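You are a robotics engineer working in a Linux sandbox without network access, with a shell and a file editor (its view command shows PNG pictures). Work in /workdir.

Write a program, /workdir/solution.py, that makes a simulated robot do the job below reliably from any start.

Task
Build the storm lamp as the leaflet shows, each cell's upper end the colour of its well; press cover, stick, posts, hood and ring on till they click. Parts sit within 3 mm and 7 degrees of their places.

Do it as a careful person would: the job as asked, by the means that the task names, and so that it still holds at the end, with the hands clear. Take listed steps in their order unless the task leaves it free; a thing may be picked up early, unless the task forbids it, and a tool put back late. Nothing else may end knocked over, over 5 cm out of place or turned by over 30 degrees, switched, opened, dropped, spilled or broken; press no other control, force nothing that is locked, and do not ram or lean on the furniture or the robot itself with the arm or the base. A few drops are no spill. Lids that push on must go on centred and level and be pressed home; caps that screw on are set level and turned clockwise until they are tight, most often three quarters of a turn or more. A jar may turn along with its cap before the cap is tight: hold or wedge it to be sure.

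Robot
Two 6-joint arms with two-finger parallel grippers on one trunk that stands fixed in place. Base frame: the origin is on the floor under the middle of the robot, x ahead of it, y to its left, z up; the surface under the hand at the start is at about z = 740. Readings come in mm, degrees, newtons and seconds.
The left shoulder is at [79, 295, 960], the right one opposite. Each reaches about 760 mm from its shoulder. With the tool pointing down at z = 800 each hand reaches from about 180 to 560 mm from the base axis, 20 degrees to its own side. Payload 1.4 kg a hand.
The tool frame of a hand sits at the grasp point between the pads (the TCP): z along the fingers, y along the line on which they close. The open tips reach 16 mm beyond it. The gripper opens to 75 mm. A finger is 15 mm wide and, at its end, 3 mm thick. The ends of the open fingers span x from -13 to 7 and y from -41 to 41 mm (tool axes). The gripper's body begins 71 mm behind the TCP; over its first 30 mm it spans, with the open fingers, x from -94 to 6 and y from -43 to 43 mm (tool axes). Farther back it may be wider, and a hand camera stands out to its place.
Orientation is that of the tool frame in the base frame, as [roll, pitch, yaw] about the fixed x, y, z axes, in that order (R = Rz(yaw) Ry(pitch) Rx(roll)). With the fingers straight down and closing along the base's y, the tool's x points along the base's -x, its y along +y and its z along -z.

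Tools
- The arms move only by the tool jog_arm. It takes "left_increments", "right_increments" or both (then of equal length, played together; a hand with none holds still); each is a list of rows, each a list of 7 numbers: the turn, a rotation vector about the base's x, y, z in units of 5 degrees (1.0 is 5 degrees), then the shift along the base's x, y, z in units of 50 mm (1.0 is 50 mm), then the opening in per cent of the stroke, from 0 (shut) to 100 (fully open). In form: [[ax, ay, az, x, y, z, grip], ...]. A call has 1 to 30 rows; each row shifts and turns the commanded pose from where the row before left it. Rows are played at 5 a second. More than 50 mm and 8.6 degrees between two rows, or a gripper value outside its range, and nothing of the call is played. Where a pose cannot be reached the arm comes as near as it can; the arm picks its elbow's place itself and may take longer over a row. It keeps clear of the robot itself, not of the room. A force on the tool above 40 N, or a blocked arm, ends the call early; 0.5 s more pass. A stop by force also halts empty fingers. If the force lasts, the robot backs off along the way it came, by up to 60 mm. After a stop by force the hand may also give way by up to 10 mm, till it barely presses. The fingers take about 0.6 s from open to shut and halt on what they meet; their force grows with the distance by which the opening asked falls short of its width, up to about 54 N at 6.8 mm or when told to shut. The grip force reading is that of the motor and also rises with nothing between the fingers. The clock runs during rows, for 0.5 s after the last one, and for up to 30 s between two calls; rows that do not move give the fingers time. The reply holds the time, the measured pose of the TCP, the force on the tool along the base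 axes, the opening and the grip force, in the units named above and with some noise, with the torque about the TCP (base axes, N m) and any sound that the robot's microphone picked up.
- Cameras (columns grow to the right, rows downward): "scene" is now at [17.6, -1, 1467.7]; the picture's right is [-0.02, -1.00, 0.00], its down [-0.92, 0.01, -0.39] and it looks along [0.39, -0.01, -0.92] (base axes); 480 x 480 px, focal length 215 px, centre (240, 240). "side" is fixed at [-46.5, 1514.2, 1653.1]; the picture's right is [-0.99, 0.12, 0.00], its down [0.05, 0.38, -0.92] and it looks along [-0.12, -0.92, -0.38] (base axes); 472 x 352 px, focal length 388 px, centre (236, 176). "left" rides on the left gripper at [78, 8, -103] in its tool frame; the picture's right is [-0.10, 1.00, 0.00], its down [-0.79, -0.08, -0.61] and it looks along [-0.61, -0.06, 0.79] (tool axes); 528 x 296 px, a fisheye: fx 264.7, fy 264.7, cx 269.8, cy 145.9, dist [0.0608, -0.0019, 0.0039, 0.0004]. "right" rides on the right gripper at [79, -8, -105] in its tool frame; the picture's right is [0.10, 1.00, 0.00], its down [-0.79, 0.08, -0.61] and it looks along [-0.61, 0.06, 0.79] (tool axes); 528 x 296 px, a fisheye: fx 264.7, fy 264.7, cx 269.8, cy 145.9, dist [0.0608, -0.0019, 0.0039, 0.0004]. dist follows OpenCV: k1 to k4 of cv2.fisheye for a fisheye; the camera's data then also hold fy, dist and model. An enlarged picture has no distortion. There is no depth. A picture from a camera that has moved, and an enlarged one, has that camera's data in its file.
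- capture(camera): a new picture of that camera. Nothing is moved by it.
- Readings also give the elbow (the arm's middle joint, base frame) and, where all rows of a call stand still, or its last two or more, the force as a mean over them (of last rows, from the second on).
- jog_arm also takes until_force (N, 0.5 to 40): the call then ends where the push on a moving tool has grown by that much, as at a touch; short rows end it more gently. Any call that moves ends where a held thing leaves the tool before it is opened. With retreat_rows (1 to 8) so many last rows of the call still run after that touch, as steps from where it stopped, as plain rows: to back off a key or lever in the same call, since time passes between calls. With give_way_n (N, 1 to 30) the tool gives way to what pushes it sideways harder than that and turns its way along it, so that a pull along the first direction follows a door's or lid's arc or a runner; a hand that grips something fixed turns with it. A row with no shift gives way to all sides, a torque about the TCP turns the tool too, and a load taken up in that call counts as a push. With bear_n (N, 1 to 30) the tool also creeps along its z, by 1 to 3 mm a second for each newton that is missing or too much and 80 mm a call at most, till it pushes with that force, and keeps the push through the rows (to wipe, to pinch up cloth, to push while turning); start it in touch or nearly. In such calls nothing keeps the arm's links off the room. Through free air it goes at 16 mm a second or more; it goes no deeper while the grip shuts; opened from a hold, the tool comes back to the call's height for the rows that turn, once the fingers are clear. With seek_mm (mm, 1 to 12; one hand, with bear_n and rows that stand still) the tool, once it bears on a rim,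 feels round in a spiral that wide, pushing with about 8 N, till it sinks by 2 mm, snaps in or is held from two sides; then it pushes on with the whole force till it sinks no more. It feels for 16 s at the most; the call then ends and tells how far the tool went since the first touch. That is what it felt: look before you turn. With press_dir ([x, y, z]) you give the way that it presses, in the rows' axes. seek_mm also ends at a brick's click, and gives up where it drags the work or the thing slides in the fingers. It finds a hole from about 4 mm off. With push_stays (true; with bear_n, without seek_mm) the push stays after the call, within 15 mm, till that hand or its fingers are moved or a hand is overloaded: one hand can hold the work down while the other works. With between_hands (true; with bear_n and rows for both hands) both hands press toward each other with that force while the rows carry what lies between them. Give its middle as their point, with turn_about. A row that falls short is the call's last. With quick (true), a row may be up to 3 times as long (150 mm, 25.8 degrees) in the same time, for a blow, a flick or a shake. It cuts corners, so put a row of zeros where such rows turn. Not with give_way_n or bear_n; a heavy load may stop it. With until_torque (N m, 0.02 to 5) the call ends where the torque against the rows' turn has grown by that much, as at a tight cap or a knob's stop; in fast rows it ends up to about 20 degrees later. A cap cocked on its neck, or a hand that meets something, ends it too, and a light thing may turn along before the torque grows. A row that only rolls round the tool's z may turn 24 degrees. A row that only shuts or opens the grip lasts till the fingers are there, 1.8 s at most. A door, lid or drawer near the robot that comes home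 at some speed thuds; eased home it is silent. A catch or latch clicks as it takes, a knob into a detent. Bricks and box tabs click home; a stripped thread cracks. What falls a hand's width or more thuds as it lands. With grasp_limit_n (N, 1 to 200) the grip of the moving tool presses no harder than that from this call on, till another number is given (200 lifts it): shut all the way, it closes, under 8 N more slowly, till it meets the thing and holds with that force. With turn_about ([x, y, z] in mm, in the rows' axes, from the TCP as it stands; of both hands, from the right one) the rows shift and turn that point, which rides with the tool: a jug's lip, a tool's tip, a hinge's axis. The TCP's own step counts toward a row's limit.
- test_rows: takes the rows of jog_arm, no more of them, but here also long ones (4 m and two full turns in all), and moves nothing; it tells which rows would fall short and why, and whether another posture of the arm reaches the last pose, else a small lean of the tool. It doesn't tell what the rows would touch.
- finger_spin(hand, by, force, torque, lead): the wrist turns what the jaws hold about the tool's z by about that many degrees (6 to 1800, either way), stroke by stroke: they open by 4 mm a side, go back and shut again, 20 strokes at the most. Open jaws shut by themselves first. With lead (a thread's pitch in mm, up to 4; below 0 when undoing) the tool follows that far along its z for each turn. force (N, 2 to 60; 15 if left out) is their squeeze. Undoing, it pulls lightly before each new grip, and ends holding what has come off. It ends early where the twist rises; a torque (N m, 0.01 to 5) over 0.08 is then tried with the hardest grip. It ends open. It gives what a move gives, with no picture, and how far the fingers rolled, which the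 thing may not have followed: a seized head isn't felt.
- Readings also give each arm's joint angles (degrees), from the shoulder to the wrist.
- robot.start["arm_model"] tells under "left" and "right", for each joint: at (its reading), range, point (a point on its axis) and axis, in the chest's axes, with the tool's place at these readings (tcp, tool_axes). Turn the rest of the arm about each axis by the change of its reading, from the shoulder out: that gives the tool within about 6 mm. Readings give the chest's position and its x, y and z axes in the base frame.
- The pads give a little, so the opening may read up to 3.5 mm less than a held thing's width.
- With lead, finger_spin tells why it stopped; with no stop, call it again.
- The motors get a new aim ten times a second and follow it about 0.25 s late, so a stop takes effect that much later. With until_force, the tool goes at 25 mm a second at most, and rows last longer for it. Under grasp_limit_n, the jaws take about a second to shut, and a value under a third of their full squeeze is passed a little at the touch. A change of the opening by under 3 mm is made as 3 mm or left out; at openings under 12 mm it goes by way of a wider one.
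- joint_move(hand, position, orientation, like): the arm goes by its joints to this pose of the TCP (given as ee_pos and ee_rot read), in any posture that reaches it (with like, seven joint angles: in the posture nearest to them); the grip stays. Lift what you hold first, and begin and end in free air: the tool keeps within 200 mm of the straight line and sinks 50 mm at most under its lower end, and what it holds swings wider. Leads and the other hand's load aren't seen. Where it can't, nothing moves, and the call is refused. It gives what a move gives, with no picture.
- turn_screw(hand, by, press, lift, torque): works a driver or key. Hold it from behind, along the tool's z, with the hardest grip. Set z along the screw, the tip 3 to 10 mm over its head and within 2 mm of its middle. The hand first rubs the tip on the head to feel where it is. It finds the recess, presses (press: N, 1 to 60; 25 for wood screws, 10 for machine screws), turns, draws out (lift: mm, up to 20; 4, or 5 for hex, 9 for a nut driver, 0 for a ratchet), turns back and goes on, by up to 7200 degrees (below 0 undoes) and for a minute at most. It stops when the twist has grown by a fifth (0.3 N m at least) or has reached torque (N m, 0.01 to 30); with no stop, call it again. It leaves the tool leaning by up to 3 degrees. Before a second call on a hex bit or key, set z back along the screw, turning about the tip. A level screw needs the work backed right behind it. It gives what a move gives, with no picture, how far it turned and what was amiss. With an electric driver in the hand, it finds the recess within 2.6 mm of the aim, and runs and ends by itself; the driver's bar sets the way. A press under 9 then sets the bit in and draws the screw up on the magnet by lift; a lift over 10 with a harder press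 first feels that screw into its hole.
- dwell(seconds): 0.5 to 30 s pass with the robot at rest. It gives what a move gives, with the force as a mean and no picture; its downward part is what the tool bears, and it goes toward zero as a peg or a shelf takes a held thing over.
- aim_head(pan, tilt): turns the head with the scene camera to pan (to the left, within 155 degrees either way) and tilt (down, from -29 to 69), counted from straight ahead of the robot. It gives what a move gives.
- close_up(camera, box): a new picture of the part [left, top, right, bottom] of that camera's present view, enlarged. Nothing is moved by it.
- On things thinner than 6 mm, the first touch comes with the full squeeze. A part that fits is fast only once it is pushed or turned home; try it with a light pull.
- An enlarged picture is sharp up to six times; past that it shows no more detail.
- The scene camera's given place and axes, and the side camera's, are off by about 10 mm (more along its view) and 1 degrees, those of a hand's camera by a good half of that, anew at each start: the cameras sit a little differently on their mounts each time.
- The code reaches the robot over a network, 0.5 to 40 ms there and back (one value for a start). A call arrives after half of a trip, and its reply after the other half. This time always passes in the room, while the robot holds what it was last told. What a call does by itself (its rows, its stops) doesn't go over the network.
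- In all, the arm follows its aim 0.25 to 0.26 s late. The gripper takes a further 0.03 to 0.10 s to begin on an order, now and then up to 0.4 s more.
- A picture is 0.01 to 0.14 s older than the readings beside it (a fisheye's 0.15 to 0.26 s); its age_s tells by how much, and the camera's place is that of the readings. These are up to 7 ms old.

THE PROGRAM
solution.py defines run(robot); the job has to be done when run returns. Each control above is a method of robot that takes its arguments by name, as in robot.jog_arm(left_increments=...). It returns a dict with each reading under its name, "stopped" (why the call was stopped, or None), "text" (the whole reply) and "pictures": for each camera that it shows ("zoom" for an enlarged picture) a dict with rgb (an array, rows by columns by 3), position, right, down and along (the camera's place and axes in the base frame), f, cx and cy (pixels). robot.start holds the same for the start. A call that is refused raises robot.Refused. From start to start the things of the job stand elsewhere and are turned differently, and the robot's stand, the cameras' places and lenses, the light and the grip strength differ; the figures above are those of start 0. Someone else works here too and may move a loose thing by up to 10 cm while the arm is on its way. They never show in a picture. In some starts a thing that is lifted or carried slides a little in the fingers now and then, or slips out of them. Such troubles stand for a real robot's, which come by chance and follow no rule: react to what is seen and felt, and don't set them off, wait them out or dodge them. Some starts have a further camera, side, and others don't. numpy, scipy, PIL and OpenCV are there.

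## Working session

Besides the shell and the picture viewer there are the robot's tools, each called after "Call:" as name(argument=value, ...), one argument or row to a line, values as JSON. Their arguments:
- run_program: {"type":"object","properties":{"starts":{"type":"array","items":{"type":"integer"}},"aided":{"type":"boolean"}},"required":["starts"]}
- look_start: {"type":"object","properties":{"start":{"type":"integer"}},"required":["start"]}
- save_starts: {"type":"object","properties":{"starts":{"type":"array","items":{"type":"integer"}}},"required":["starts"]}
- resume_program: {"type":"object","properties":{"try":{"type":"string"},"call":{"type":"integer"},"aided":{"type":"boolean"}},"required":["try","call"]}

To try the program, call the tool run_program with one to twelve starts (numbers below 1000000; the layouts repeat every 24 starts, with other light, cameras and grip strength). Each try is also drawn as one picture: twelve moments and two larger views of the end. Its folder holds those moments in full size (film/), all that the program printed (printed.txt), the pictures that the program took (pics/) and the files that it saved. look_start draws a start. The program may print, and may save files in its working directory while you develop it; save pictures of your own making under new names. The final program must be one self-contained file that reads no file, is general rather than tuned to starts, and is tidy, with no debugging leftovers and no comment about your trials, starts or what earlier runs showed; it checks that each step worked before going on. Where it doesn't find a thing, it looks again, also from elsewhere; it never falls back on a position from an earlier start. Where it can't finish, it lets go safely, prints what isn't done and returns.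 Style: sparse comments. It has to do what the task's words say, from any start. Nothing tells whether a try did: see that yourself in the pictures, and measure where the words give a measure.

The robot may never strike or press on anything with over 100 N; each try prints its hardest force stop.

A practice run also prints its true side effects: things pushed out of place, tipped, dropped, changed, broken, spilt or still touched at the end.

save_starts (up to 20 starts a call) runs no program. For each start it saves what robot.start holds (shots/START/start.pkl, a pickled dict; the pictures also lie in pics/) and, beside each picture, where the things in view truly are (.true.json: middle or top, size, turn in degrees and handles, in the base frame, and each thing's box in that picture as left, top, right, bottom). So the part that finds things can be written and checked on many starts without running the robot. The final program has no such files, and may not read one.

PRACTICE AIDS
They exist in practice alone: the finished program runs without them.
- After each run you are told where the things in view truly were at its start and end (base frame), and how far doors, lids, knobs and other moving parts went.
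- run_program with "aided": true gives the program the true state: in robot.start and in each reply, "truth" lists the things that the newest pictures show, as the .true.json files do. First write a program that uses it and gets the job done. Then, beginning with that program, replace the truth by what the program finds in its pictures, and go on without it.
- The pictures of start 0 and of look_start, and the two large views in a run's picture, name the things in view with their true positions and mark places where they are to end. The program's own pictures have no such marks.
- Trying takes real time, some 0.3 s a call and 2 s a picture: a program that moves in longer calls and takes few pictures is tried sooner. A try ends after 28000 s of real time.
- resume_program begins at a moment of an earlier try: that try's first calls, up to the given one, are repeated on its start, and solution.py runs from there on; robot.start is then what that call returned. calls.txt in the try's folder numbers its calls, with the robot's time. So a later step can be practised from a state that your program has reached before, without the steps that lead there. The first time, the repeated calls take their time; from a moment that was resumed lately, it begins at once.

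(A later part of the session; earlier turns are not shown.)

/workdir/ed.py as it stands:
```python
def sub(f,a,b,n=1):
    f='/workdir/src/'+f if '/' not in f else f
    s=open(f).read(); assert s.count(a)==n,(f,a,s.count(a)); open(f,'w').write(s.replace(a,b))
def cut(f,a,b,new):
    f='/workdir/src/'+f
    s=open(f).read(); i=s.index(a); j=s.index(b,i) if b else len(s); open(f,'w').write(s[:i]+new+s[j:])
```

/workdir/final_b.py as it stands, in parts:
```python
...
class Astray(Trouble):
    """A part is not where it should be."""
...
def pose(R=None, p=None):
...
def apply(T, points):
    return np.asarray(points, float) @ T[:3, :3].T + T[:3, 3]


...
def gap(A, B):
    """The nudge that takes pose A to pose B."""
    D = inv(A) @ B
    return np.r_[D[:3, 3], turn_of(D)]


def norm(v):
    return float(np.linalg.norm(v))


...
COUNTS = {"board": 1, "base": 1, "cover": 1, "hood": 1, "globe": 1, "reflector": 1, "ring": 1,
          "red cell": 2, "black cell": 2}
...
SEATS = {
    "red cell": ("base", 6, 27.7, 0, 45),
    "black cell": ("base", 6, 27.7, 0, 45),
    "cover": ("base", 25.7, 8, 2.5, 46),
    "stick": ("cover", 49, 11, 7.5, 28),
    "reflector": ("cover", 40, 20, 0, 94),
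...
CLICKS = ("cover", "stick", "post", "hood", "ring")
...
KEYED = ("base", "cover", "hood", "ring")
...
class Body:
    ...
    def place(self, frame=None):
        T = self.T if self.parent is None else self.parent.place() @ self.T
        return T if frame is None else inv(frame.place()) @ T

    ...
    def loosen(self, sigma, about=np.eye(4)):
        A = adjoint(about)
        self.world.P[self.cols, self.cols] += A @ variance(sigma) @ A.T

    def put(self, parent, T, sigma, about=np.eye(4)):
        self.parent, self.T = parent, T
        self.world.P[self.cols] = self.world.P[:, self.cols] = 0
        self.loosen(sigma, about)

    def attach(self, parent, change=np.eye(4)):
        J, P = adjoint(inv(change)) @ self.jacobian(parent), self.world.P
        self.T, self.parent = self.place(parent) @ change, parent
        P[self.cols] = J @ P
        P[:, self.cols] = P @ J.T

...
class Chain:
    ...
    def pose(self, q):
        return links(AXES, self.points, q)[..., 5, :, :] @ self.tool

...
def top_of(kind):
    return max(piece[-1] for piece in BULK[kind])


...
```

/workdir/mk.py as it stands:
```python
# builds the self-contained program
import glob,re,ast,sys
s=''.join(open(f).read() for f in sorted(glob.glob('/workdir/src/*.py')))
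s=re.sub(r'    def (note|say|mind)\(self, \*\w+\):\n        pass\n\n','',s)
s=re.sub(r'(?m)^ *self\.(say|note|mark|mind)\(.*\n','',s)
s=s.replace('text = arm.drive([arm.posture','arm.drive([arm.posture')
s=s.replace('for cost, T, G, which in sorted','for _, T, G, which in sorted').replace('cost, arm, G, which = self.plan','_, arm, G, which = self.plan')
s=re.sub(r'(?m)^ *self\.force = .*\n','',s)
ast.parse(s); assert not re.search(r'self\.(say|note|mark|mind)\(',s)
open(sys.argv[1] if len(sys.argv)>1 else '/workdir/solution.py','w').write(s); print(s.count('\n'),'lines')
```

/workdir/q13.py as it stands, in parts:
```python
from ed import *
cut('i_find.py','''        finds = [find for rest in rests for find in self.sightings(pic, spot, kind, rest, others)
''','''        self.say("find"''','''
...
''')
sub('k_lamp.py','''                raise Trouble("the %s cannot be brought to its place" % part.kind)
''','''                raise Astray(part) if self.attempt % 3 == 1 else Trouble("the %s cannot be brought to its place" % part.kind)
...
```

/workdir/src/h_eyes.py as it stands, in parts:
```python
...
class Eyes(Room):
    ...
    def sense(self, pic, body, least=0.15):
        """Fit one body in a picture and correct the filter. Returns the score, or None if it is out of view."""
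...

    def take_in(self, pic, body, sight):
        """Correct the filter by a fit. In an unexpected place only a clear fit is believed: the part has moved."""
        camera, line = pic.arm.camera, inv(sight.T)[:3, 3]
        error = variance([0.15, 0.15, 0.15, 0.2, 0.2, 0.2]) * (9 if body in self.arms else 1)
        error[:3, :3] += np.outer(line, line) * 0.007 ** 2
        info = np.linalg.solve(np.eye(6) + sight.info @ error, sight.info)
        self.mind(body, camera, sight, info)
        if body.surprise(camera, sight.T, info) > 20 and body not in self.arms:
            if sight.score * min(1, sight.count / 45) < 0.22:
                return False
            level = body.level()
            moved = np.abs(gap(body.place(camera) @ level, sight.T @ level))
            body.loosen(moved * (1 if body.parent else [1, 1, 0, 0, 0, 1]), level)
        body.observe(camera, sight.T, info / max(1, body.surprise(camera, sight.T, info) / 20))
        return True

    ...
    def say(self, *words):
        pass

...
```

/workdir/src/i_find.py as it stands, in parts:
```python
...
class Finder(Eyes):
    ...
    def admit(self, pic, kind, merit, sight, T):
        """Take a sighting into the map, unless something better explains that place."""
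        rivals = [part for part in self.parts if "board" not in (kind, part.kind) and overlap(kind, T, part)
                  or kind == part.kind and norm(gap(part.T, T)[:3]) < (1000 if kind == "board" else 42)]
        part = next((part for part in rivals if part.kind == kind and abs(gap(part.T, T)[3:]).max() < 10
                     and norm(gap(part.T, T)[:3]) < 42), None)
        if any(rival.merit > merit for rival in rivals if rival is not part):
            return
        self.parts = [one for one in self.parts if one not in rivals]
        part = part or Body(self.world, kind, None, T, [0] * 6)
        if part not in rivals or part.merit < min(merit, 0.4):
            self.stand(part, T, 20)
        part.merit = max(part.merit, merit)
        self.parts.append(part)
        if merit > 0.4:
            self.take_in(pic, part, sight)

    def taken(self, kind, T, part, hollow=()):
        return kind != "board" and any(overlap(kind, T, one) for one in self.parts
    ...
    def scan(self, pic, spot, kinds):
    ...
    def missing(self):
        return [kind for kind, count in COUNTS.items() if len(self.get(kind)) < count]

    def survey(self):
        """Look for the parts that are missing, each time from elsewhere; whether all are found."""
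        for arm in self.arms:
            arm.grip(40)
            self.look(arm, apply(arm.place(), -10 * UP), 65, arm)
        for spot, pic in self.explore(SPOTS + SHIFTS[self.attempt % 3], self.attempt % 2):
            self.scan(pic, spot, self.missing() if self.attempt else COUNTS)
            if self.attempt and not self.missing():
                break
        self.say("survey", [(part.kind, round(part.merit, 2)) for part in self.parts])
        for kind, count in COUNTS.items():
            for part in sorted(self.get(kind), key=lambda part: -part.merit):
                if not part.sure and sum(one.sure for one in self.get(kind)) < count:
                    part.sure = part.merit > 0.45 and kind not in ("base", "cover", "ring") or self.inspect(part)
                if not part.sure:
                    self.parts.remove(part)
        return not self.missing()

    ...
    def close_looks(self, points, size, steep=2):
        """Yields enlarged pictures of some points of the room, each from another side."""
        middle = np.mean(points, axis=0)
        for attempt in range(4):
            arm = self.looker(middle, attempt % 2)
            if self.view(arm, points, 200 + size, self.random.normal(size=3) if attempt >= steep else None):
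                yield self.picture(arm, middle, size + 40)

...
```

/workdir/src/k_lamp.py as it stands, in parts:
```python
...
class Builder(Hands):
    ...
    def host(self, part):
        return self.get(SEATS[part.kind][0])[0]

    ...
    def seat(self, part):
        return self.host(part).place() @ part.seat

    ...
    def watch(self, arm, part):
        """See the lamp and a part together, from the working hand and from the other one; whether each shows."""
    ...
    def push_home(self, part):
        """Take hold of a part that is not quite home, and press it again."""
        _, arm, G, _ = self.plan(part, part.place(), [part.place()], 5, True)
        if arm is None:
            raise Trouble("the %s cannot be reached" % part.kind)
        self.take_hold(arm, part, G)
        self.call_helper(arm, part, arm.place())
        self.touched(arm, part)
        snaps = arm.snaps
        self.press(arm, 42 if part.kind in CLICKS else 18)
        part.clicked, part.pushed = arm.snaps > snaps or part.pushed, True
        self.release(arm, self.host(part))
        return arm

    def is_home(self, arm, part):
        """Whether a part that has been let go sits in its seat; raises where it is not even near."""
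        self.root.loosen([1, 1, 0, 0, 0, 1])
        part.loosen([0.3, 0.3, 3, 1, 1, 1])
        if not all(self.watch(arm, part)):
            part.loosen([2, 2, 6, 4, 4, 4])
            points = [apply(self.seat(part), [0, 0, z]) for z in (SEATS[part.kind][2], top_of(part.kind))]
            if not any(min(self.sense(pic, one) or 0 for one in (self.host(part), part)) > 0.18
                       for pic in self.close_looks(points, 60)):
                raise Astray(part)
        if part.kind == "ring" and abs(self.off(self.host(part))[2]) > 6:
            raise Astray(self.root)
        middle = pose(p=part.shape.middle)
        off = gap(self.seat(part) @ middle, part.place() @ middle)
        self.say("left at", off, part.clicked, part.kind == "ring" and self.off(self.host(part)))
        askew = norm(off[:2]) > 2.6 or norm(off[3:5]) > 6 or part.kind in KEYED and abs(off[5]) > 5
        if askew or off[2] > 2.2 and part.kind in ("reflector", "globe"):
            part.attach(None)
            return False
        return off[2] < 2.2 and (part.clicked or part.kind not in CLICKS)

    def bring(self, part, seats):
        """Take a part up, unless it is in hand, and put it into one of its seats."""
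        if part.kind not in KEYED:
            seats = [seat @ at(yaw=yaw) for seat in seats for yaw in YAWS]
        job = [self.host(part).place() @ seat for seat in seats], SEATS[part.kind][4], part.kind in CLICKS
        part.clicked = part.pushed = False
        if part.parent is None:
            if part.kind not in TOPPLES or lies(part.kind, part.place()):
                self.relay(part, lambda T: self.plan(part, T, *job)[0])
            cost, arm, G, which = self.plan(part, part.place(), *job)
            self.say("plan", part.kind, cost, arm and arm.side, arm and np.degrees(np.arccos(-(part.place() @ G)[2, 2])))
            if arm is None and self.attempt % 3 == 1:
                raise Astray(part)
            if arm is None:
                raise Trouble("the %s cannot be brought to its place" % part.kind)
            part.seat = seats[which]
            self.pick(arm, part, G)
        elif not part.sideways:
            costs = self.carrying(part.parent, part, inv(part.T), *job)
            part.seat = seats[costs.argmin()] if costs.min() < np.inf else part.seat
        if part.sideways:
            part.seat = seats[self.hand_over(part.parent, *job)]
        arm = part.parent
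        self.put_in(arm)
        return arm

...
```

```bash
cd /workdir; grep -h "TEXT" runs/0[2-4]*/log.txt | sed 's/^ *[0-9]* TEXT //' | cut -c1-70 | sed 's/[0-9.-]\+/N/g' | sort | uniq -c | sort -rn | head; python - <<'E'
from ed import *
sub('h_eyes.py','def take_in(self, pic, body, sight):','def take_in(self, pic, body, sight, movable=True):')
sub('h_eyes.py','if sight.score * min(1, sight.count / 45) < 0.22:','if not movable or sight.score * min(1, sight.count / 45) < 0.22:')
sub('i_find.py','''            self.take_in(pic, part, sight)

    def taken''','''            self.take_in(pic, part, sight, merit == part.merit)

    def taken''')
sub('i_find.py','''        """Look for the parts that are missing, each time from elsewhere; whether all are found."""
''','''        """Look for the missing parts, each time from elsewhere and every third time afresh; whether all are found."""
        afresh = self.attempt % 3 == 0
        if afresh:
            self.parts = []
''')
sub('i_find.py','''            self.scan(pic, spot, self.missing() if self.attempt else COUNTS)
            if self.attempt and not self.missing():''','''            self.scan(pic, spot, COUNTS if afresh else self.missing())
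            if not afresh and not self.missing():''')
cut('k_lamp.py','    def is_home','    def bring','''    def is_home(self, arm, part):
        """Whether a part that has been let go has clicked or sits in its seat; raises where it is not even near."""
        self.root.loosen([1, 1, 0, 0, 0, 1])
        if part.clicked:
            part.put(self.host(part), part.seat, [0.3, 0.3, 0.3, 0.3, 0.3, 1])
            self.watch(arm, part)
            self.say("left at", self.off(part), part.clicked)
            return True
        part.loosen([0.3, 0.3, 3, 1, 1, 1])
        if not all(self.watch(arm, part)):
            part.loosen([2, 2, 6, 4, 4, 4])
            points = [apply(self.seat(part), [0, 0, z]) for z in (SEATS[part.kind][2], top_of(part.kind))]
            if not any(min(self.sense(pic, one) or 0 for one in (self.host(part), part)) > 0.18
                       for pic in self.close_looks(points, 60)):
                raise Astray(part)
        middle = pose(p=part.shape.middle)
        off = gap(self.seat(part) @ middle, part.place() @ middle)
        self.say("left at", off, part.clicked)
        askew = norm(off[:2]) > 4.5 or norm(off[3:5]) > 7 or part.kind in KEYED and abs(off[5]) > 5
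        if askew or off[2] > 2.2 and part.kind in ("reflector", "globe"):
            part.attach(None)
            return False
        return off[2] < 2.2 and (part.kind not in CLICKS or part.pushes > 1)

''')
sub('k_lamp.py','part.clicked, part.pushed = arm.snaps > snaps or part.pushed, True','part.clicked, part.pushes = arm.snaps > snaps, part.pushes + 1')
sub('k_lamp.py','part.clicked = part.pushed = False','part.clicked, part.pushes = False, 0')
E
grep -n "clicked" src/*.py
```

```text
     21 heard: thud
      6 the right forearm leant on something, up to N N
      3 heard: thud, thud
      1 heard: thud, thud, thud
      1 heard: pop
src/k_lamp.py:142:        part.clicked = arm.snaps > snaps
src/k_lamp.py:155:        part.clicked, part.pushes = arm.snaps > snaps, part.pushes + 1
src/k_lamp.py:160:        """Whether a part that has been let go has clicked or sits in its seat; raises where it is not even near."""
src/k_lamp.py:162:        if part.clicked:
src/k_lamp.py:165:            self.say("left at", self.off(part), part.clicked)
src/k_lamp.py:176:        self.say("left at", off, part.clicked)
src/k_lamp.py:188:        part.clicked, part.pushes = False, 0
```

```bash
cd /workdir && python mk.py && python lint.py solution.py && wc -l solution.py && diff <(cat final_b.py) solution.py
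```

```text
2325 lines
unused def run 2317
unused const _
long []
blank runs [] trailing []
2325 solution.py
1230c1230
<     def take_in(self, pic, body, sight):
---
>     def take_in(self, pic, body, sight, movable=True):
1237c1237
<             if sight.score * min(1, sight.count / 45) < 0.22:
---
>             if not movable or sight.score * min(1, sight.count / 45) < 0.22:
1441c1441
<             self.take_in(pic, part, sight)
---
>             self.take_in(pic, part, sight, merit == part.merit)
1469c1469,1472
<         """Look for the parts that are missing, each time from elsewhere; whether all are found."""
---
>         """Look for the missing parts, each time from elsewhere and every third time afresh; whether all are found."""
>         afresh = self.attempt % 3 == 0
>         if afresh:
>             self.parts = []
1474,1475c1477,1478
<             self.scan(pic, spot, self.missing() if self.attempt else COUNTS)
<             if self.attempt and not self.missing():
---
>             self.scan(pic, spot, COUNTS if afresh else self.missing())
>             if not afresh and not self.missing():
2132c2135
<         part.clicked, part.pushed = arm.snaps > snaps or part.pushed, True
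---
>         part.clicked, part.pushes = arm.snaps > snaps, part.pushes + 1
2137c2140
<         """Whether a part that has been let go sits in its seat; raises where it is not even near."""
---
>         """Whether a part that has been let go has clicked or sits in its seat; raises where it is not even near."""
2138a2142,2145
>         if part.clicked:
>             part.put(self.host(part), part.seat, [0.3, 0.3, 0.3, 0.3, 0.3, 1])
>             self.watch(arm, part)
>             return True
2146,2147d2152
<         if part.kind == "ring" and abs(self.off(self.host(part))[2]) > 6:
<             raise Astray(self.root)
2150c2155
<         askew = norm(off[:2]) > 2.6 or norm(off[3:5]) > 6 or part.kind in KEYED and abs(off[5]) > 5
---
>         askew = norm(off[:2]) > 4.5 or norm(off[3:5]) > 7 or part.kind in KEYED and abs(off[5]) > 5
2154c2159
<         return off[2] < 2.2 and (part.clicked or part.kind not in CLICKS)
---
>         return off[2] < 2.2 and (part.kind not in CLICKS or part.pushes > 1)
2161c2166
<         part.clicked = part.pushed = False
---
>         part.clicked, part.pushes = False, 0
```

```bash
cd /workdir; ls; cat dev_solution.py; cat push_solution.py
```

```text
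__pycache__
b1.py
b2.py
b3.py
b4.py
cal.pkl
cal1.py
cal2.py
d1.py
d2.py
d3.py
d4.py
d5.py
dev0.py
dev1.py
dev2.py
dev_solution.py
devlib.py
e1.py
e2.py
ed.py
f1.py
f2.py
f3.py
fallback_039.py
final_a.py
final_b.py
fit0.py
g1.py
g2.py
g3.py
g4.py
g5.py
g6.py
g7.py
g8.py
g9.py
geo.py
id1.py
id2.py
kin.py
lay.py
lg.py
lib.py
lint.py
log.txt
ls2.py
m.png
mk.py
mock.py
mont.py
pics
plot.py
probe_solution.py
ps.py
push_solution.py
q1.py
q10.py
q11.py
q12.py
q13.py
q14.py
q2.py
q3.py
q4.py
q5.py
q6.py
q7.py
q8.py
q9.py
r1.py
runs
sc.py
sc2.py
shift_solution.py
shots
solution.py
src
src_bak10
src_bak9
st.py
start0
survey.pkl
t1.py
t10.py
t11.py
t12.py
t13.py
t2.py
t3.py
t4.py
t5.py
t6.py
t7.py
t8.py
t9.py
ty.py
ty2.py
ty3.py
import sys; sys.path.insert(0,'/workdir')
from devlib import *
def run(robot): go(robot)
import sys; sys.path.insert(0,'/workdir')
from devlib import *
def run(robot):
    press,put_in,done=J.press,J.put_in,set()
    rng=np.random.default_rng(int(abs(robot.start['left_ee_pos'][0])*10))
    def p(j,arm,most):
        if arm.load not in done:
            done.add(arm.load); return j.say('SKIP press')
        return press(j,arm,most)
    turns={int(rng.integers(0,4)),4,int(rng.integers(8,10)),10}
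    def g(j,arm):
        k=12-len(j.todo)
        if k in turns:
            turns.remove(k); y=rng.uniform(14,40)*rng.choice([-1,1]); j.root.T=j.root.T@at(yaw=y); j.say('INJECT turn',float(y))
        return put_in(j,arm)
    J.press,J.put_in=p,g
    go(robot)
```

```bash
cd /workdir && sed -n 1840,2325p solution.py
```

```text
        arm.move(lifted(arm.place(), 36), 4)
        self.check_hold(arm)

    def close_on(self, arm, part, width):
        """Shut the fingers; where they hold the part, it has been drawn to their middle."""
        arm.grip(0, GRIPS[part.kind][2])
        if not width - 3.6 < arm.width < width + 3:
            return False
        T = part.place(arm)
        pad = part.shape.middle if endwise(inv(T)) else apply(inv(T), PAD)[2] * UP
        R = T[:3, :3]
        if not endwise(inv(T)) and width != GRIPS["ring"][0]:
            R = swing(T[:3, 2], T[:3, 2] * [1, 0, 1]) @ R
        T = pose(R, apply(T, pad) * [1, 0, 1] - R @ pad)
        part.put(arm, T, [1, 0.5, 1, 1, 2, 2], inv(T) @ pose(p=PAD))
        arm.load, arm.span = part, width
        return True

    def hand_over(self, giver, *job):
        """Pass a part held from the side to the other hand, which takes its top; returns the target that suits."""
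        part, taker, width = giver.load, self.other(giver), GRIPS[giver.load.kind][0]
        rise, deliveries = rise_of(part.kind, at()), self.deliveries(taker, part, *job)
        ways = [(first + second, T, G, which) for first, G, which in self.beside(part.kind, inv(part.T), deliveries, 10)
                if G is not None for second, T in self.meetings(giver, G)[:2]]
        for _, T, G, which in sorted(ways, key=lambda way: way[0])[:5]:
            self.travel(giver, giver.posture(T @ inv(part.T)))
            self.check_hold(giver)
            taker.opening = opening_for(part.kind, at(), G)
            path = self.plan_travel(taker, taker.posture(part.place() @ lifted(G, rise)))
            if path is not None:
                break
        else:
            raise Trouble("the hands cannot meet")
        taker.drive(path)
        try:
            for height in (rise, rise - 25, 0):
                if height < rise:
                    taker.move(part.place() @ lifted(G, height), 4)
                seen = [self.look(eye, part.middle(), part.shape.size + 25, part, self.other(eye), least=0.2)[0]
                        for eye in (giver, taker)]
                if max(score or 0 for score in seen) < 0.22:
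                    self.check_hold(giver, [taker])
                taker.trim(part.place() @ lifted(G, height), PAD, [1.5, 1.5, 1.5, 2, 2, 2], 3)
            if not self.close_on(taker, part, width):
                raise Trouble("the %s was not handed over" % part.kind)
        except Trouble:
            taker.grip(width + GAP)
            taker.move(part.place() @ lifted(G, rise), 4)
            raise
        giver.load, part.sideways = None, False
        giver.grip(giver.span + 8)
        giver.move(giver.place() @ at(z=-55), 4)
        return which

    def sees(self, arm, part, margin):
        score, = self.look(arm, part.middle(), part.shape.size + margin, part)
        return score is not None and score > 0.15

    def check_neighbours(self, arm, part):
        """Someone may have moved a thing into the hand's way."""
        pic = self.picture(arm)
        for one in self.parts:
            if one is not part and one.parent is None and one.kind not in ("board", "post", "stick"):
                edges = Edges(pic, one.shape, one.place(arm.camera), self.scenery(arm.camera, one))
                if norm(one.T[:3, 3] - part.place()[:3, 3]) < 230 and edges.share > 0.6:
                    if (self.sense(pic, one, 0.3) or 0) < 0.18 and not self.sees(arm, one, 30):
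                        raise Astray(one)

    def check_hold(self, arm, helpers=()):
        """See how the part sits in the fingers, where it may have slid."""
        part = arm.load
        for spread in (1, 4):
            part.loosen(spread * np.array([1, 0.2, 1.5, 0.5, 3, 2]), in_fingers(part))
            for eye in (arm, *helpers):
                score, = self.look(eye, part.middle(), part.shape.size + 10 * spread, part, least=0.22)
                if score is not None and score > 0.22:
                    return
        raise Trouble("the %s sits badly in the fingers" % part.kind)

    def release(self, arm, parent):
        part, arm.load = arm.load, None
        part.attach(parent)
        part.loosen([0.7, 0.7, 1, 1, 1, 1])
        arm.grip(arm.span + 10)
        self.back_off(arm, rise_of(part.kind, part.place()) - 5)

    def back_off(self, arm, height):
        for share in (1, 0.6, 0.3):
            try:
                return arm.move(lifted(arm.place(), share * height), 4)
            except Astray:
                raise
            except Trouble:
                continue

    def set_down(self, arm, T):
        part = arm.load

        def aim(height):
            return lifted(T, height) @ inv(part.T)

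        self.travel(arm, arm.posture(aim(36)), arm.posture(aim(0)))
        self.check_hold(arm)
        if self.over_board(T[:3, 3]):
            self.look(arm, T[:3, 3], 110, *self.get("board"))
            T = pose(T[:3, :3], min(self.sockets(part.kind), key=lambda p: norm(p - T[:3, 3]), default=T[:3, 3]))
        arm.move(aim(18), 4)
        arm.trim(aim(18), part.T[:3, 3], [0.8, 0.8, 3, 1, 1, 3], 3)
        arm.move(aim(-2), 3, learn=False)
        self.release(arm, None)
        self.stand(part, T, 3)
        if not self.sees(arm, part, 25):
            raise Astray(part)

    def relay(self, part, judge):
        """Set a part down elsewhere if it is much easier to go on from there."""
        direct, takes = judge(part.place()), self.takes(part, part.place())
        if not takes or direct < takes[0][0] + 9:
            return
        take, arm, G = takes[0]
        ways = [(first / 2 + judge(T), T) for first, T in self.sites(arm, part, part.place(), G)]
        cost, T = min(ways, key=lambda way: way[0], default=(np.inf, None))
        if take + cost < direct - 5:
            part.seat = None
            self.pick(arm, part, G)
            self.set_down(arm, T)

    def put_back(self, arm):
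        """Set the held part down on a free place, or into its socket if it would topple."""
        part = arm.load
        self.park(self.other(arm))
        places = [T for _, T in self.sites(arm, part, part.origin if part.sideways else at(), inv(part.T))[:4]]
        for T in [part.origin] * (part.kind in TOPPLES and not lies(part.kind, part.origin)) + places:
            if self.plan_travel(arm, arm.posture(lifted(T, 36) @ inv(part.T))) is not None:
                return self.set_down(arm, T)
        raise Trouble("no place for the %s" % part.kind)

    def lower(self, arm):
        """Let go of the held part on whatever is below it."""
        for _ in range(15):
            room = self.clearance(arm, arm.q, self.obstacles())
            if room < 3:
                break
            arm.move(lifted(arm.place(), -room), 4)
        self.release(arm, None)


# ---------------------------------------------------------------- the lamp

class Builder(Hands):
    """Putting the parts in and pressing them home."""

    def __init__(self, robot):
        super().__init__(robot)
        self.todo, self.astray, self.helpers = [], [], []

    def host(self, part):
        return self.get(SEATS[part.kind][0])[0]

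    def lamp(self):
        """The lamp's root, then what is built onto it and is not shut in."""
        built = [self.root]
        for part in built:
            built += [one for one in self.parts if one.parent is part and one.kind != "base"]
        return built

    def seat(self, part):
        return self.host(part).place() @ part.seat

    def off(self, part):
        return gap(self.seat(part), part.place())

    def watch(self, arm, part):
        """See the lamp and a part together, from the working hand and from the other one; whether each shows."""
        host, hosts, others, own = self.host(part), [], [0], [0]
        self.root.loosen([0.3, 0.3, 0.05, 0.05, 0.05, 0.3])
        if part is arm.load:
            part.loosen([0.3, 0.15, 0.3, 0.2, 0.5, 0.3], in_fingers(part))
        for eye in [arm] + self.helpers:
            ends = np.array([part.middle(), apply(host.place(), top_of(host.kind) * 0.7 * UP)])
            pic = self.picture(eye, ends.mean(0), 55 + norm(ends[0] - ends[1]) / 2)
            score = self.sense(pic, host)
            hosts += [score] * (score is not None)
            if score is None or score > 0.15:
                others += [self.sense(pic, one) or 0 for one in self.lamp() if one not in (host, part)]
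            own.append(self.sense(pic, part) or 0)
        return max(hosts or others) > 0.2, max(own) > 0.18

    def aim(self, arm, height, x=0, y=0):
        """The tool's pose that holds its part this high over the seat."""
        return self.seat(arm.load) @ at(x, y, height) @ inv(arm.load.T)

    def line_up(self, arm, height, rough=1, aside=(0, 0)):
        part = arm.load
        slack = rough * np.array([0.6, 0.6, 1.6, 0.9, 0.9, 0.8 if part.kind in ("cover", "hood") else 2])
        for _ in range(4):
            lamp_seen, part_seen = self.watch(arm, part)
            if not lamp_seen:
                raise Astray(self.root)
            if not part_seen:
                self.check_hold(arm, self.helpers)
            if arm.trim(self.aim(arm, height, *aside), part.T[:3, 3], slack) == 0 or rough > 1:
                break

    def touched(self, arm, part):
        """Look again after a contact that may have shifted the lamp or the part; its height over the seat."""
        self.root.loosen([0.7, 0.7, 0, 0, 0, 0.7])
        part.loosen([0.5, 0.1, 1, 0.3, 1, 0.3], in_fingers(part) if part is arm.load else at())
        self.watch(arm, part)
        return self.off(part)[2]

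    def sink(self, arm, height, slack, aside=(0, 0)):
        """Lower the part to a height, and work it to and fro where it sticks."""
        part = arm.load
        arm.move(self.aim(arm, height - 1, *aside), 2, learn=False)
        if self.touched(arm, part) < height + slack:
            return True
        turns = np.radians(np.arange(0, 721, 60))
        path = [self.aim(arm, height - 1, r * np.cos(a), r * np.sin(a)) for a, r in zip(turns, 1.5 * np.sin(turns / 4))]
        arm.drive(arm.posture(np.array(path)), push=(-3 * UP, part.T[:3, 3]))
        arm.relax()
        return self.touched(arm, part) < height + slack

    def press(self, arm, most):
        """Press the held part down, harder and harder, till it snaps or sinks more than the arm's flex explains."""
        part, snaps = arm.load, arm.snaps
        for force in range(6, most + 1, 6):
            height = self.off(part)[2]
            if arm.snaps > snaps or height < -3 - 0.4 * force:
                break
            arm.drive([arm.posture(self.aim(arm, height - 1))] * 3, push=(-force * UP, part.T[:3, 3]))
        arm.relax()
        self.touched(arm, part)

    def check_turn(self, arm):
        """The lamp is round and may be turned unnoticed: follow its marks where they clearly show elsewhere."""
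        root, shown = self.root, dict.fromkeys(range(-60, 61, 3), 0)
        for eye in [arm] + self.helpers:
            pic, others = self.picture(eye, root.middle(), 75), self.scenery(eye.camera, root)
            for yaw in shown:
                T = root.place(eye.camera) @ at(yaw=yaw)
                edges = Edges(pic, root.shape.marks, T, others + [(root.shape, T)], 8)
                shown[yaw] += (edges.slide(1).max() - 0.2) * len(edges.u) * 8 * edges.mm
        yaw = max(shown, key=shown.get)
        if abs(yaw) > 6 and shown[yaw] > max(8, shown[0] + 22):
            root.attach(None, at(yaw=yaw))
            root.loosen([1, 1, 0, 0, 0, 3])
            raise Trouble("the lamp has been turned")

    def call_helper(self, arm, part, later):
        """Have the other hand's camera look at the seat from the side."""
        host, mouth = self.host(part), SEATS[part.kind][2]
        marks = [apply(self.seat(part), [0, 0, mouth + z]) for z in (0, 20, 40)]
        marks += [apply(host.place(), [x, y, top_of(host.kind) * 0.7]) for x, y in WELLS * np.array(1.7)]
        if part.kind == "hood":
            marks += [apply(self.seat(part), [x, 0, -10]) for x in (-POST_X, POST_X)]
        across = self.seat(part)[:3, 3] - arm.camera.place()[:3, 3]
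        self.helpers = [self.other(arm)] * self.view(self.other(arm), marks, 200, across, [arm.posture(later)])

    def put_in(self, arm):
        part, kind = arm.load, arm.load.kind
        mouth, rest, high = SEATS[kind][2:]
        self.travel(arm, arm.posture(self.aim(arm, high)), arm.posture(self.aim(arm, 0)))
        self.call_helper(arm, part, self.aim(arm, 0))
        self.check_hold(arm, self.helpers)
        self.root.loosen([1, 1, 0, 0, 0, 1])
        self.line_up(arm, high, 2)
        self.check_turn(arm)
        if high - mouth > 60:
            arm.move(self.aim(arm, mouth + 32), 4)
            self.line_up(arm, mouth + 32, 1.5)
        snaps, aside = arm.snaps, np.zeros(2)
        for attempt in range(6):
            arm.move(self.aim(arm, mouth + 4, *aside), 4)
            self.line_up(arm, mouth + 4, aside=aside)
            if self.sink(arm, max(rest, mouth - 7), 1.8, aside) and (mouth - 7 < rest or self.sink(arm, rest, 6)):
                break
            aside = np.clip(0.7 * (aside - self.off(part)[:2]), -3, 3) + self.random.normal(0, 0.2 * attempt, 2)
        else:
            raise Trouble("the %s does not go in" % kind)
        if kind in CLICKS and (arm.snaps == snaps or self.off(part)[2] > 1.5):
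            self.press(arm, 36)
        part.clicked = arm.snaps > snaps
        self.release(arm, self.host(part))

    def push_home(self, part):
        """Take hold of a part that is not quite home, and press it again."""
        _, arm, G, _ = self.plan(part, part.place(), [part.place()], 5, True)
        if arm is None:
            raise Trouble("the %s cannot be reached" % part.kind)
        self.take_hold(arm, part, G)
        self.call_helper(arm, part, arm.place())
        self.touched(arm, part)
        snaps = arm.snaps
        self.press(arm, 42 if part.kind in CLICKS else 18)
        part.clicked, part.pushes = arm.snaps > snaps, part.pushes + 1
        self.release(arm, self.host(part))
        return arm

    def is_home(self, arm, part):
        """Whether a part that has been let go has clicked or sits in its seat; raises where it is not even near."""
        self.root.loosen([1, 1, 0, 0, 0, 1])
        if part.clicked:
            part.put(self.host(part), part.seat, [0.3, 0.3, 0.3, 0.3, 0.3, 1])
            self.watch(arm, part)
            return True
        part.loosen([0.3, 0.3, 3, 1, 1, 1])
        if not all(self.watch(arm, part)):
            part.loosen([2, 2, 6, 4, 4, 4])
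            points = [apply(self.seat(part), [0, 0, z]) for z in (SEATS[part.kind][2], top_of(part.kind))]
            if not any(min(self.sense(pic, one) or 0 for one in (self.host(part), part)) > 0.18
                       for pic in self.close_looks(points, 60)):
                raise Astray(part)
        middle = pose(p=part.shape.middle)
        off = gap(self.seat(part) @ middle, part.place() @ middle)
        askew = norm(off[:2]) > 4.5 or norm(off[3:5]) > 7 or part.kind in KEYED and abs(off[5]) > 5
        if askew or off[2] > 2.2 and part.kind in ("reflector", "globe"):
            part.attach(None)
            return False
        return off[2] < 2.2 and (part.kind not in CLICKS or part.pushes > 1)

    def bring(self, part, seats):
        """Take a part up, unless it is in hand, and put it into one of its seats."""
        if part.kind not in KEYED:
            seats = [seat @ at(yaw=yaw) for seat in seats for yaw in YAWS]
        job = [self.host(part).place() @ seat for seat in seats], SEATS[part.kind][4], part.kind in CLICKS
        part.clicked, part.pushes = False, 0
        if part.parent is None:
            if part.kind not in TOPPLES or lies(part.kind, part.place()):
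                self.relay(part, lambda T: self.plan(part, T, *job)[0])
            _, arm, G, which = self.plan(part, part.place(), *job)
            if arm is None and self.attempt % 3 == 1:
                raise Astray(part)
            if arm is None:
                raise Trouble("the %s cannot be brought to its place" % part.kind)
            part.seat = seats[which]
            self.pick(arm, part, G)
        elif not part.sideways:
            costs = self.carrying(part.parent, part, inv(part.T), *job)
            part.seat = seats[costs.argmin()] if costs.min() < np.inf else part.seat
        if part.sideways:
            part.seat = seats[self.hand_over(part.parent, *job)]
        arm = part.parent
        self.put_in(arm)
        return arm

    def agreement(self, pic, yaw):
        """How well the lamp suits a picture if it is turned by yaw."""
        root, others = self.root.place(pic.arm.camera) @ at(yaw=yaw), self.scenery(pic.arm.camera, *self.parts)
        built = [(part.shape, root @ part.place(self.root)) for part in self.lamp()]
        return sum(search(pic, shape, [T], 3, others + [one for one in built if one[1] is not T])[0][0]
                   for shape, T in built) - abs(yaw) / 2500

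    def find_lamp(self):
        """Look for the lamp by its topmost broad part, and move all of it there."""
        lamp, before = self.lamp(), self.root.place()
        top = max((part for part in lamp if part.kind in BROAD), key=lambda part: part.middle()[2])
        if len(lamp) == 1 and top.kind == "base":
            return self.find(top)
        T = top.place()
        for spot, pic in self.explore(T[:2, 3] + [(0, 0), (60, 60), (-60, -60), (60, -60), (-60, 60)]):
            others = self.scenery(pic.arm.camera, *lamp, *self.get("base"))
            for merit, _, S in self.sightings(pic, spot, top.kind, at(z=T[2, 3] - TABLE), others):
                if merit > 0.22:
                    self.stand(self.root, at(*(S - T)[:2, 3]) @ before, 6)
                    yaw = max(range(-42, 43, 3), key=lambda yaw: self.agreement(pic, yaw))
                    self.stand(self.root, self.root.place() @ at(yaw=yaw), 6)
                    if (self.sense(pic, top, 0.22) or 0) > 0.22:
                        return
            self.stand(self.root, before, 6)
        raise Trouble("the lamp is lost")

    def find_board(self):
        """Look for the board, and move what stands in it along."""
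        board, = self.get("board")
        inside = [(part, part.place(board)) for part in self.parts
                  if part is not board and part.parent is None and self.over_board(part.T[:3, 3])]
        self.find(board)
        for part, T in inside:
            self.stand(part, board.place() @ T, 3)

    def recover(self):
        """Draw the hands back, find what has gone astray, and now and then set a part down to take it anew."""
        for arm in self.arms:
            if arm.load is None and arm.opening == 0:
                arm.grip(arm.width + 20)
            if arm.place()[2, 3] < TABLE + 260:
                self.back_off(arm, 45)
        while self.astray:
            part = self.astray[0]
            if part is self.root:
                self.find_lamp()
            else:
                if part.place()[2, 3] < TABLE + 18 and self.over_board(part.place()[:3, 3]):
                    self.find_board()
                self.find(part)
            self.astray = [one for one in self.astray if one is not part]
        for arm in self.arms:
            if arm.load is not None:
                patience = 4 if arm.load.kind in TOPPLES and not arm.load.sideways else 2
                if arm.load.seat is None or self.attempt % patience == 0:
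                    self.put_back(arm)

    def persist(self, work, failure):
        """Try a piece of work until it tells that it is done, setting things right in between."""
        trouble = None
        for self.attempt in range(8):
            try:
                if trouble:
                    self.recover()
                    trouble = None
                if work():
                    return
            except Exception as new:
                trouble = new
                self.astray += [new.part] if isinstance(new, Astray) else []
        raise Trouble("%s: %s" % (failure, trouble) if trouble else failure)

    def fit(self, part, seats):
        """Bring a part to one of its seats, or press it further, and tell whether it is home."""
        arm = self.push_home(part) if part.parent is self.host(part) else self.bring(part, seats)
        return self.is_home(arm, part)

    def make_way(self, part, height):
        """Move a late part, whose seat is this high over the base, out from behind the lamp that is to be."""
        seats = [self.root.place() @ at(z=height, yaw=yaw) for yaw in (0, 180)]

        def judge(T):
            self.furniture += [prism(self.root.place(), 0, 0, 0, 0, 54, 0, height - 14)]
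            cost = self.plan(part, T, seats, SEATS[part.kind][4], True)[0]
            self.furniture.pop()
            return cost

        self.relay(part, judge)
        return True

    def steps(self):
        """The leaflet's order: each part with the seats that it may take."""
        cells = {kind: self.get(kind) for kind in CELLS}
        wells = sorted(zip(WELLS, self.wells), key=lambda well: well[1] == "R")
        steps = [(cells[CELLS[colour == "K"]].pop(), [(x, y, 0)]) for (x, y), colour in wells]
        steps += [(self.get(kind)[0], [(0, 0, 0)]) for kind in ("cover", "stick", "reflector", "globe")]
        steps += [(post, [(x, 0, 0)]) for post, x in zip(self.get("post"), (POST_X, -POST_X))]
        steps += [(self.get(kind)[0], [(0, 0, 0), (0, 0, 180)]) for kind in ("hood", "ring")]
        return [(part, [at(x, y, SEATS[part.kind][1], yaw) for x, y, yaw in seats]) for part, seats in steps]

    def prepare(self):
        self.persist(self.survey, "the parts are not all found")
        self.chart()
        self.todo, height = self.steps(), SEATS["cover"][1]
        for part in self.get("hood") + self.get("ring"):
            height += SEATS[part.kind][1]
            self.persist(lambda: self.make_way(part, height), "the %s stands in the way" % part.kind)

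    def build(self):
        while self.todo:
            part, seats = self.todo[0]
            self.persist(lambda: self.fit(part, seats), "the %s is not home" % part.kind)
            if part.kind == "cover":
                part.attach(None)
                self.root.attach(part)
                self.root = part
            self.todo.pop(0)

    def withdraw(self):
        """Set down whatever is held, and take both hands away."""
        for arm in self.arms:
            for let_go in (self.put_back, self.put_back, self.lower, self.lower):
                with contextlib.suppress(Trouble, self.robot.Refused):
                    if arm.place()[2, 3] < TABLE + 260:
                        self.back_off(arm, 30)
                    if arm.load is not None:
                        let_go(arm)
                    self.park(arm)
                    break


def run(robot):
    job = Builder(robot)
    try:
        job.prepare()
        job.build()
        print("The lamp is built.")
    except Trouble as trouble:
        print("Not done: %s. Not fitted: %s." % (trouble, ", ".join(part.kind for part, _ in job.todo) or "all parts"))
    job.withdraw()
```

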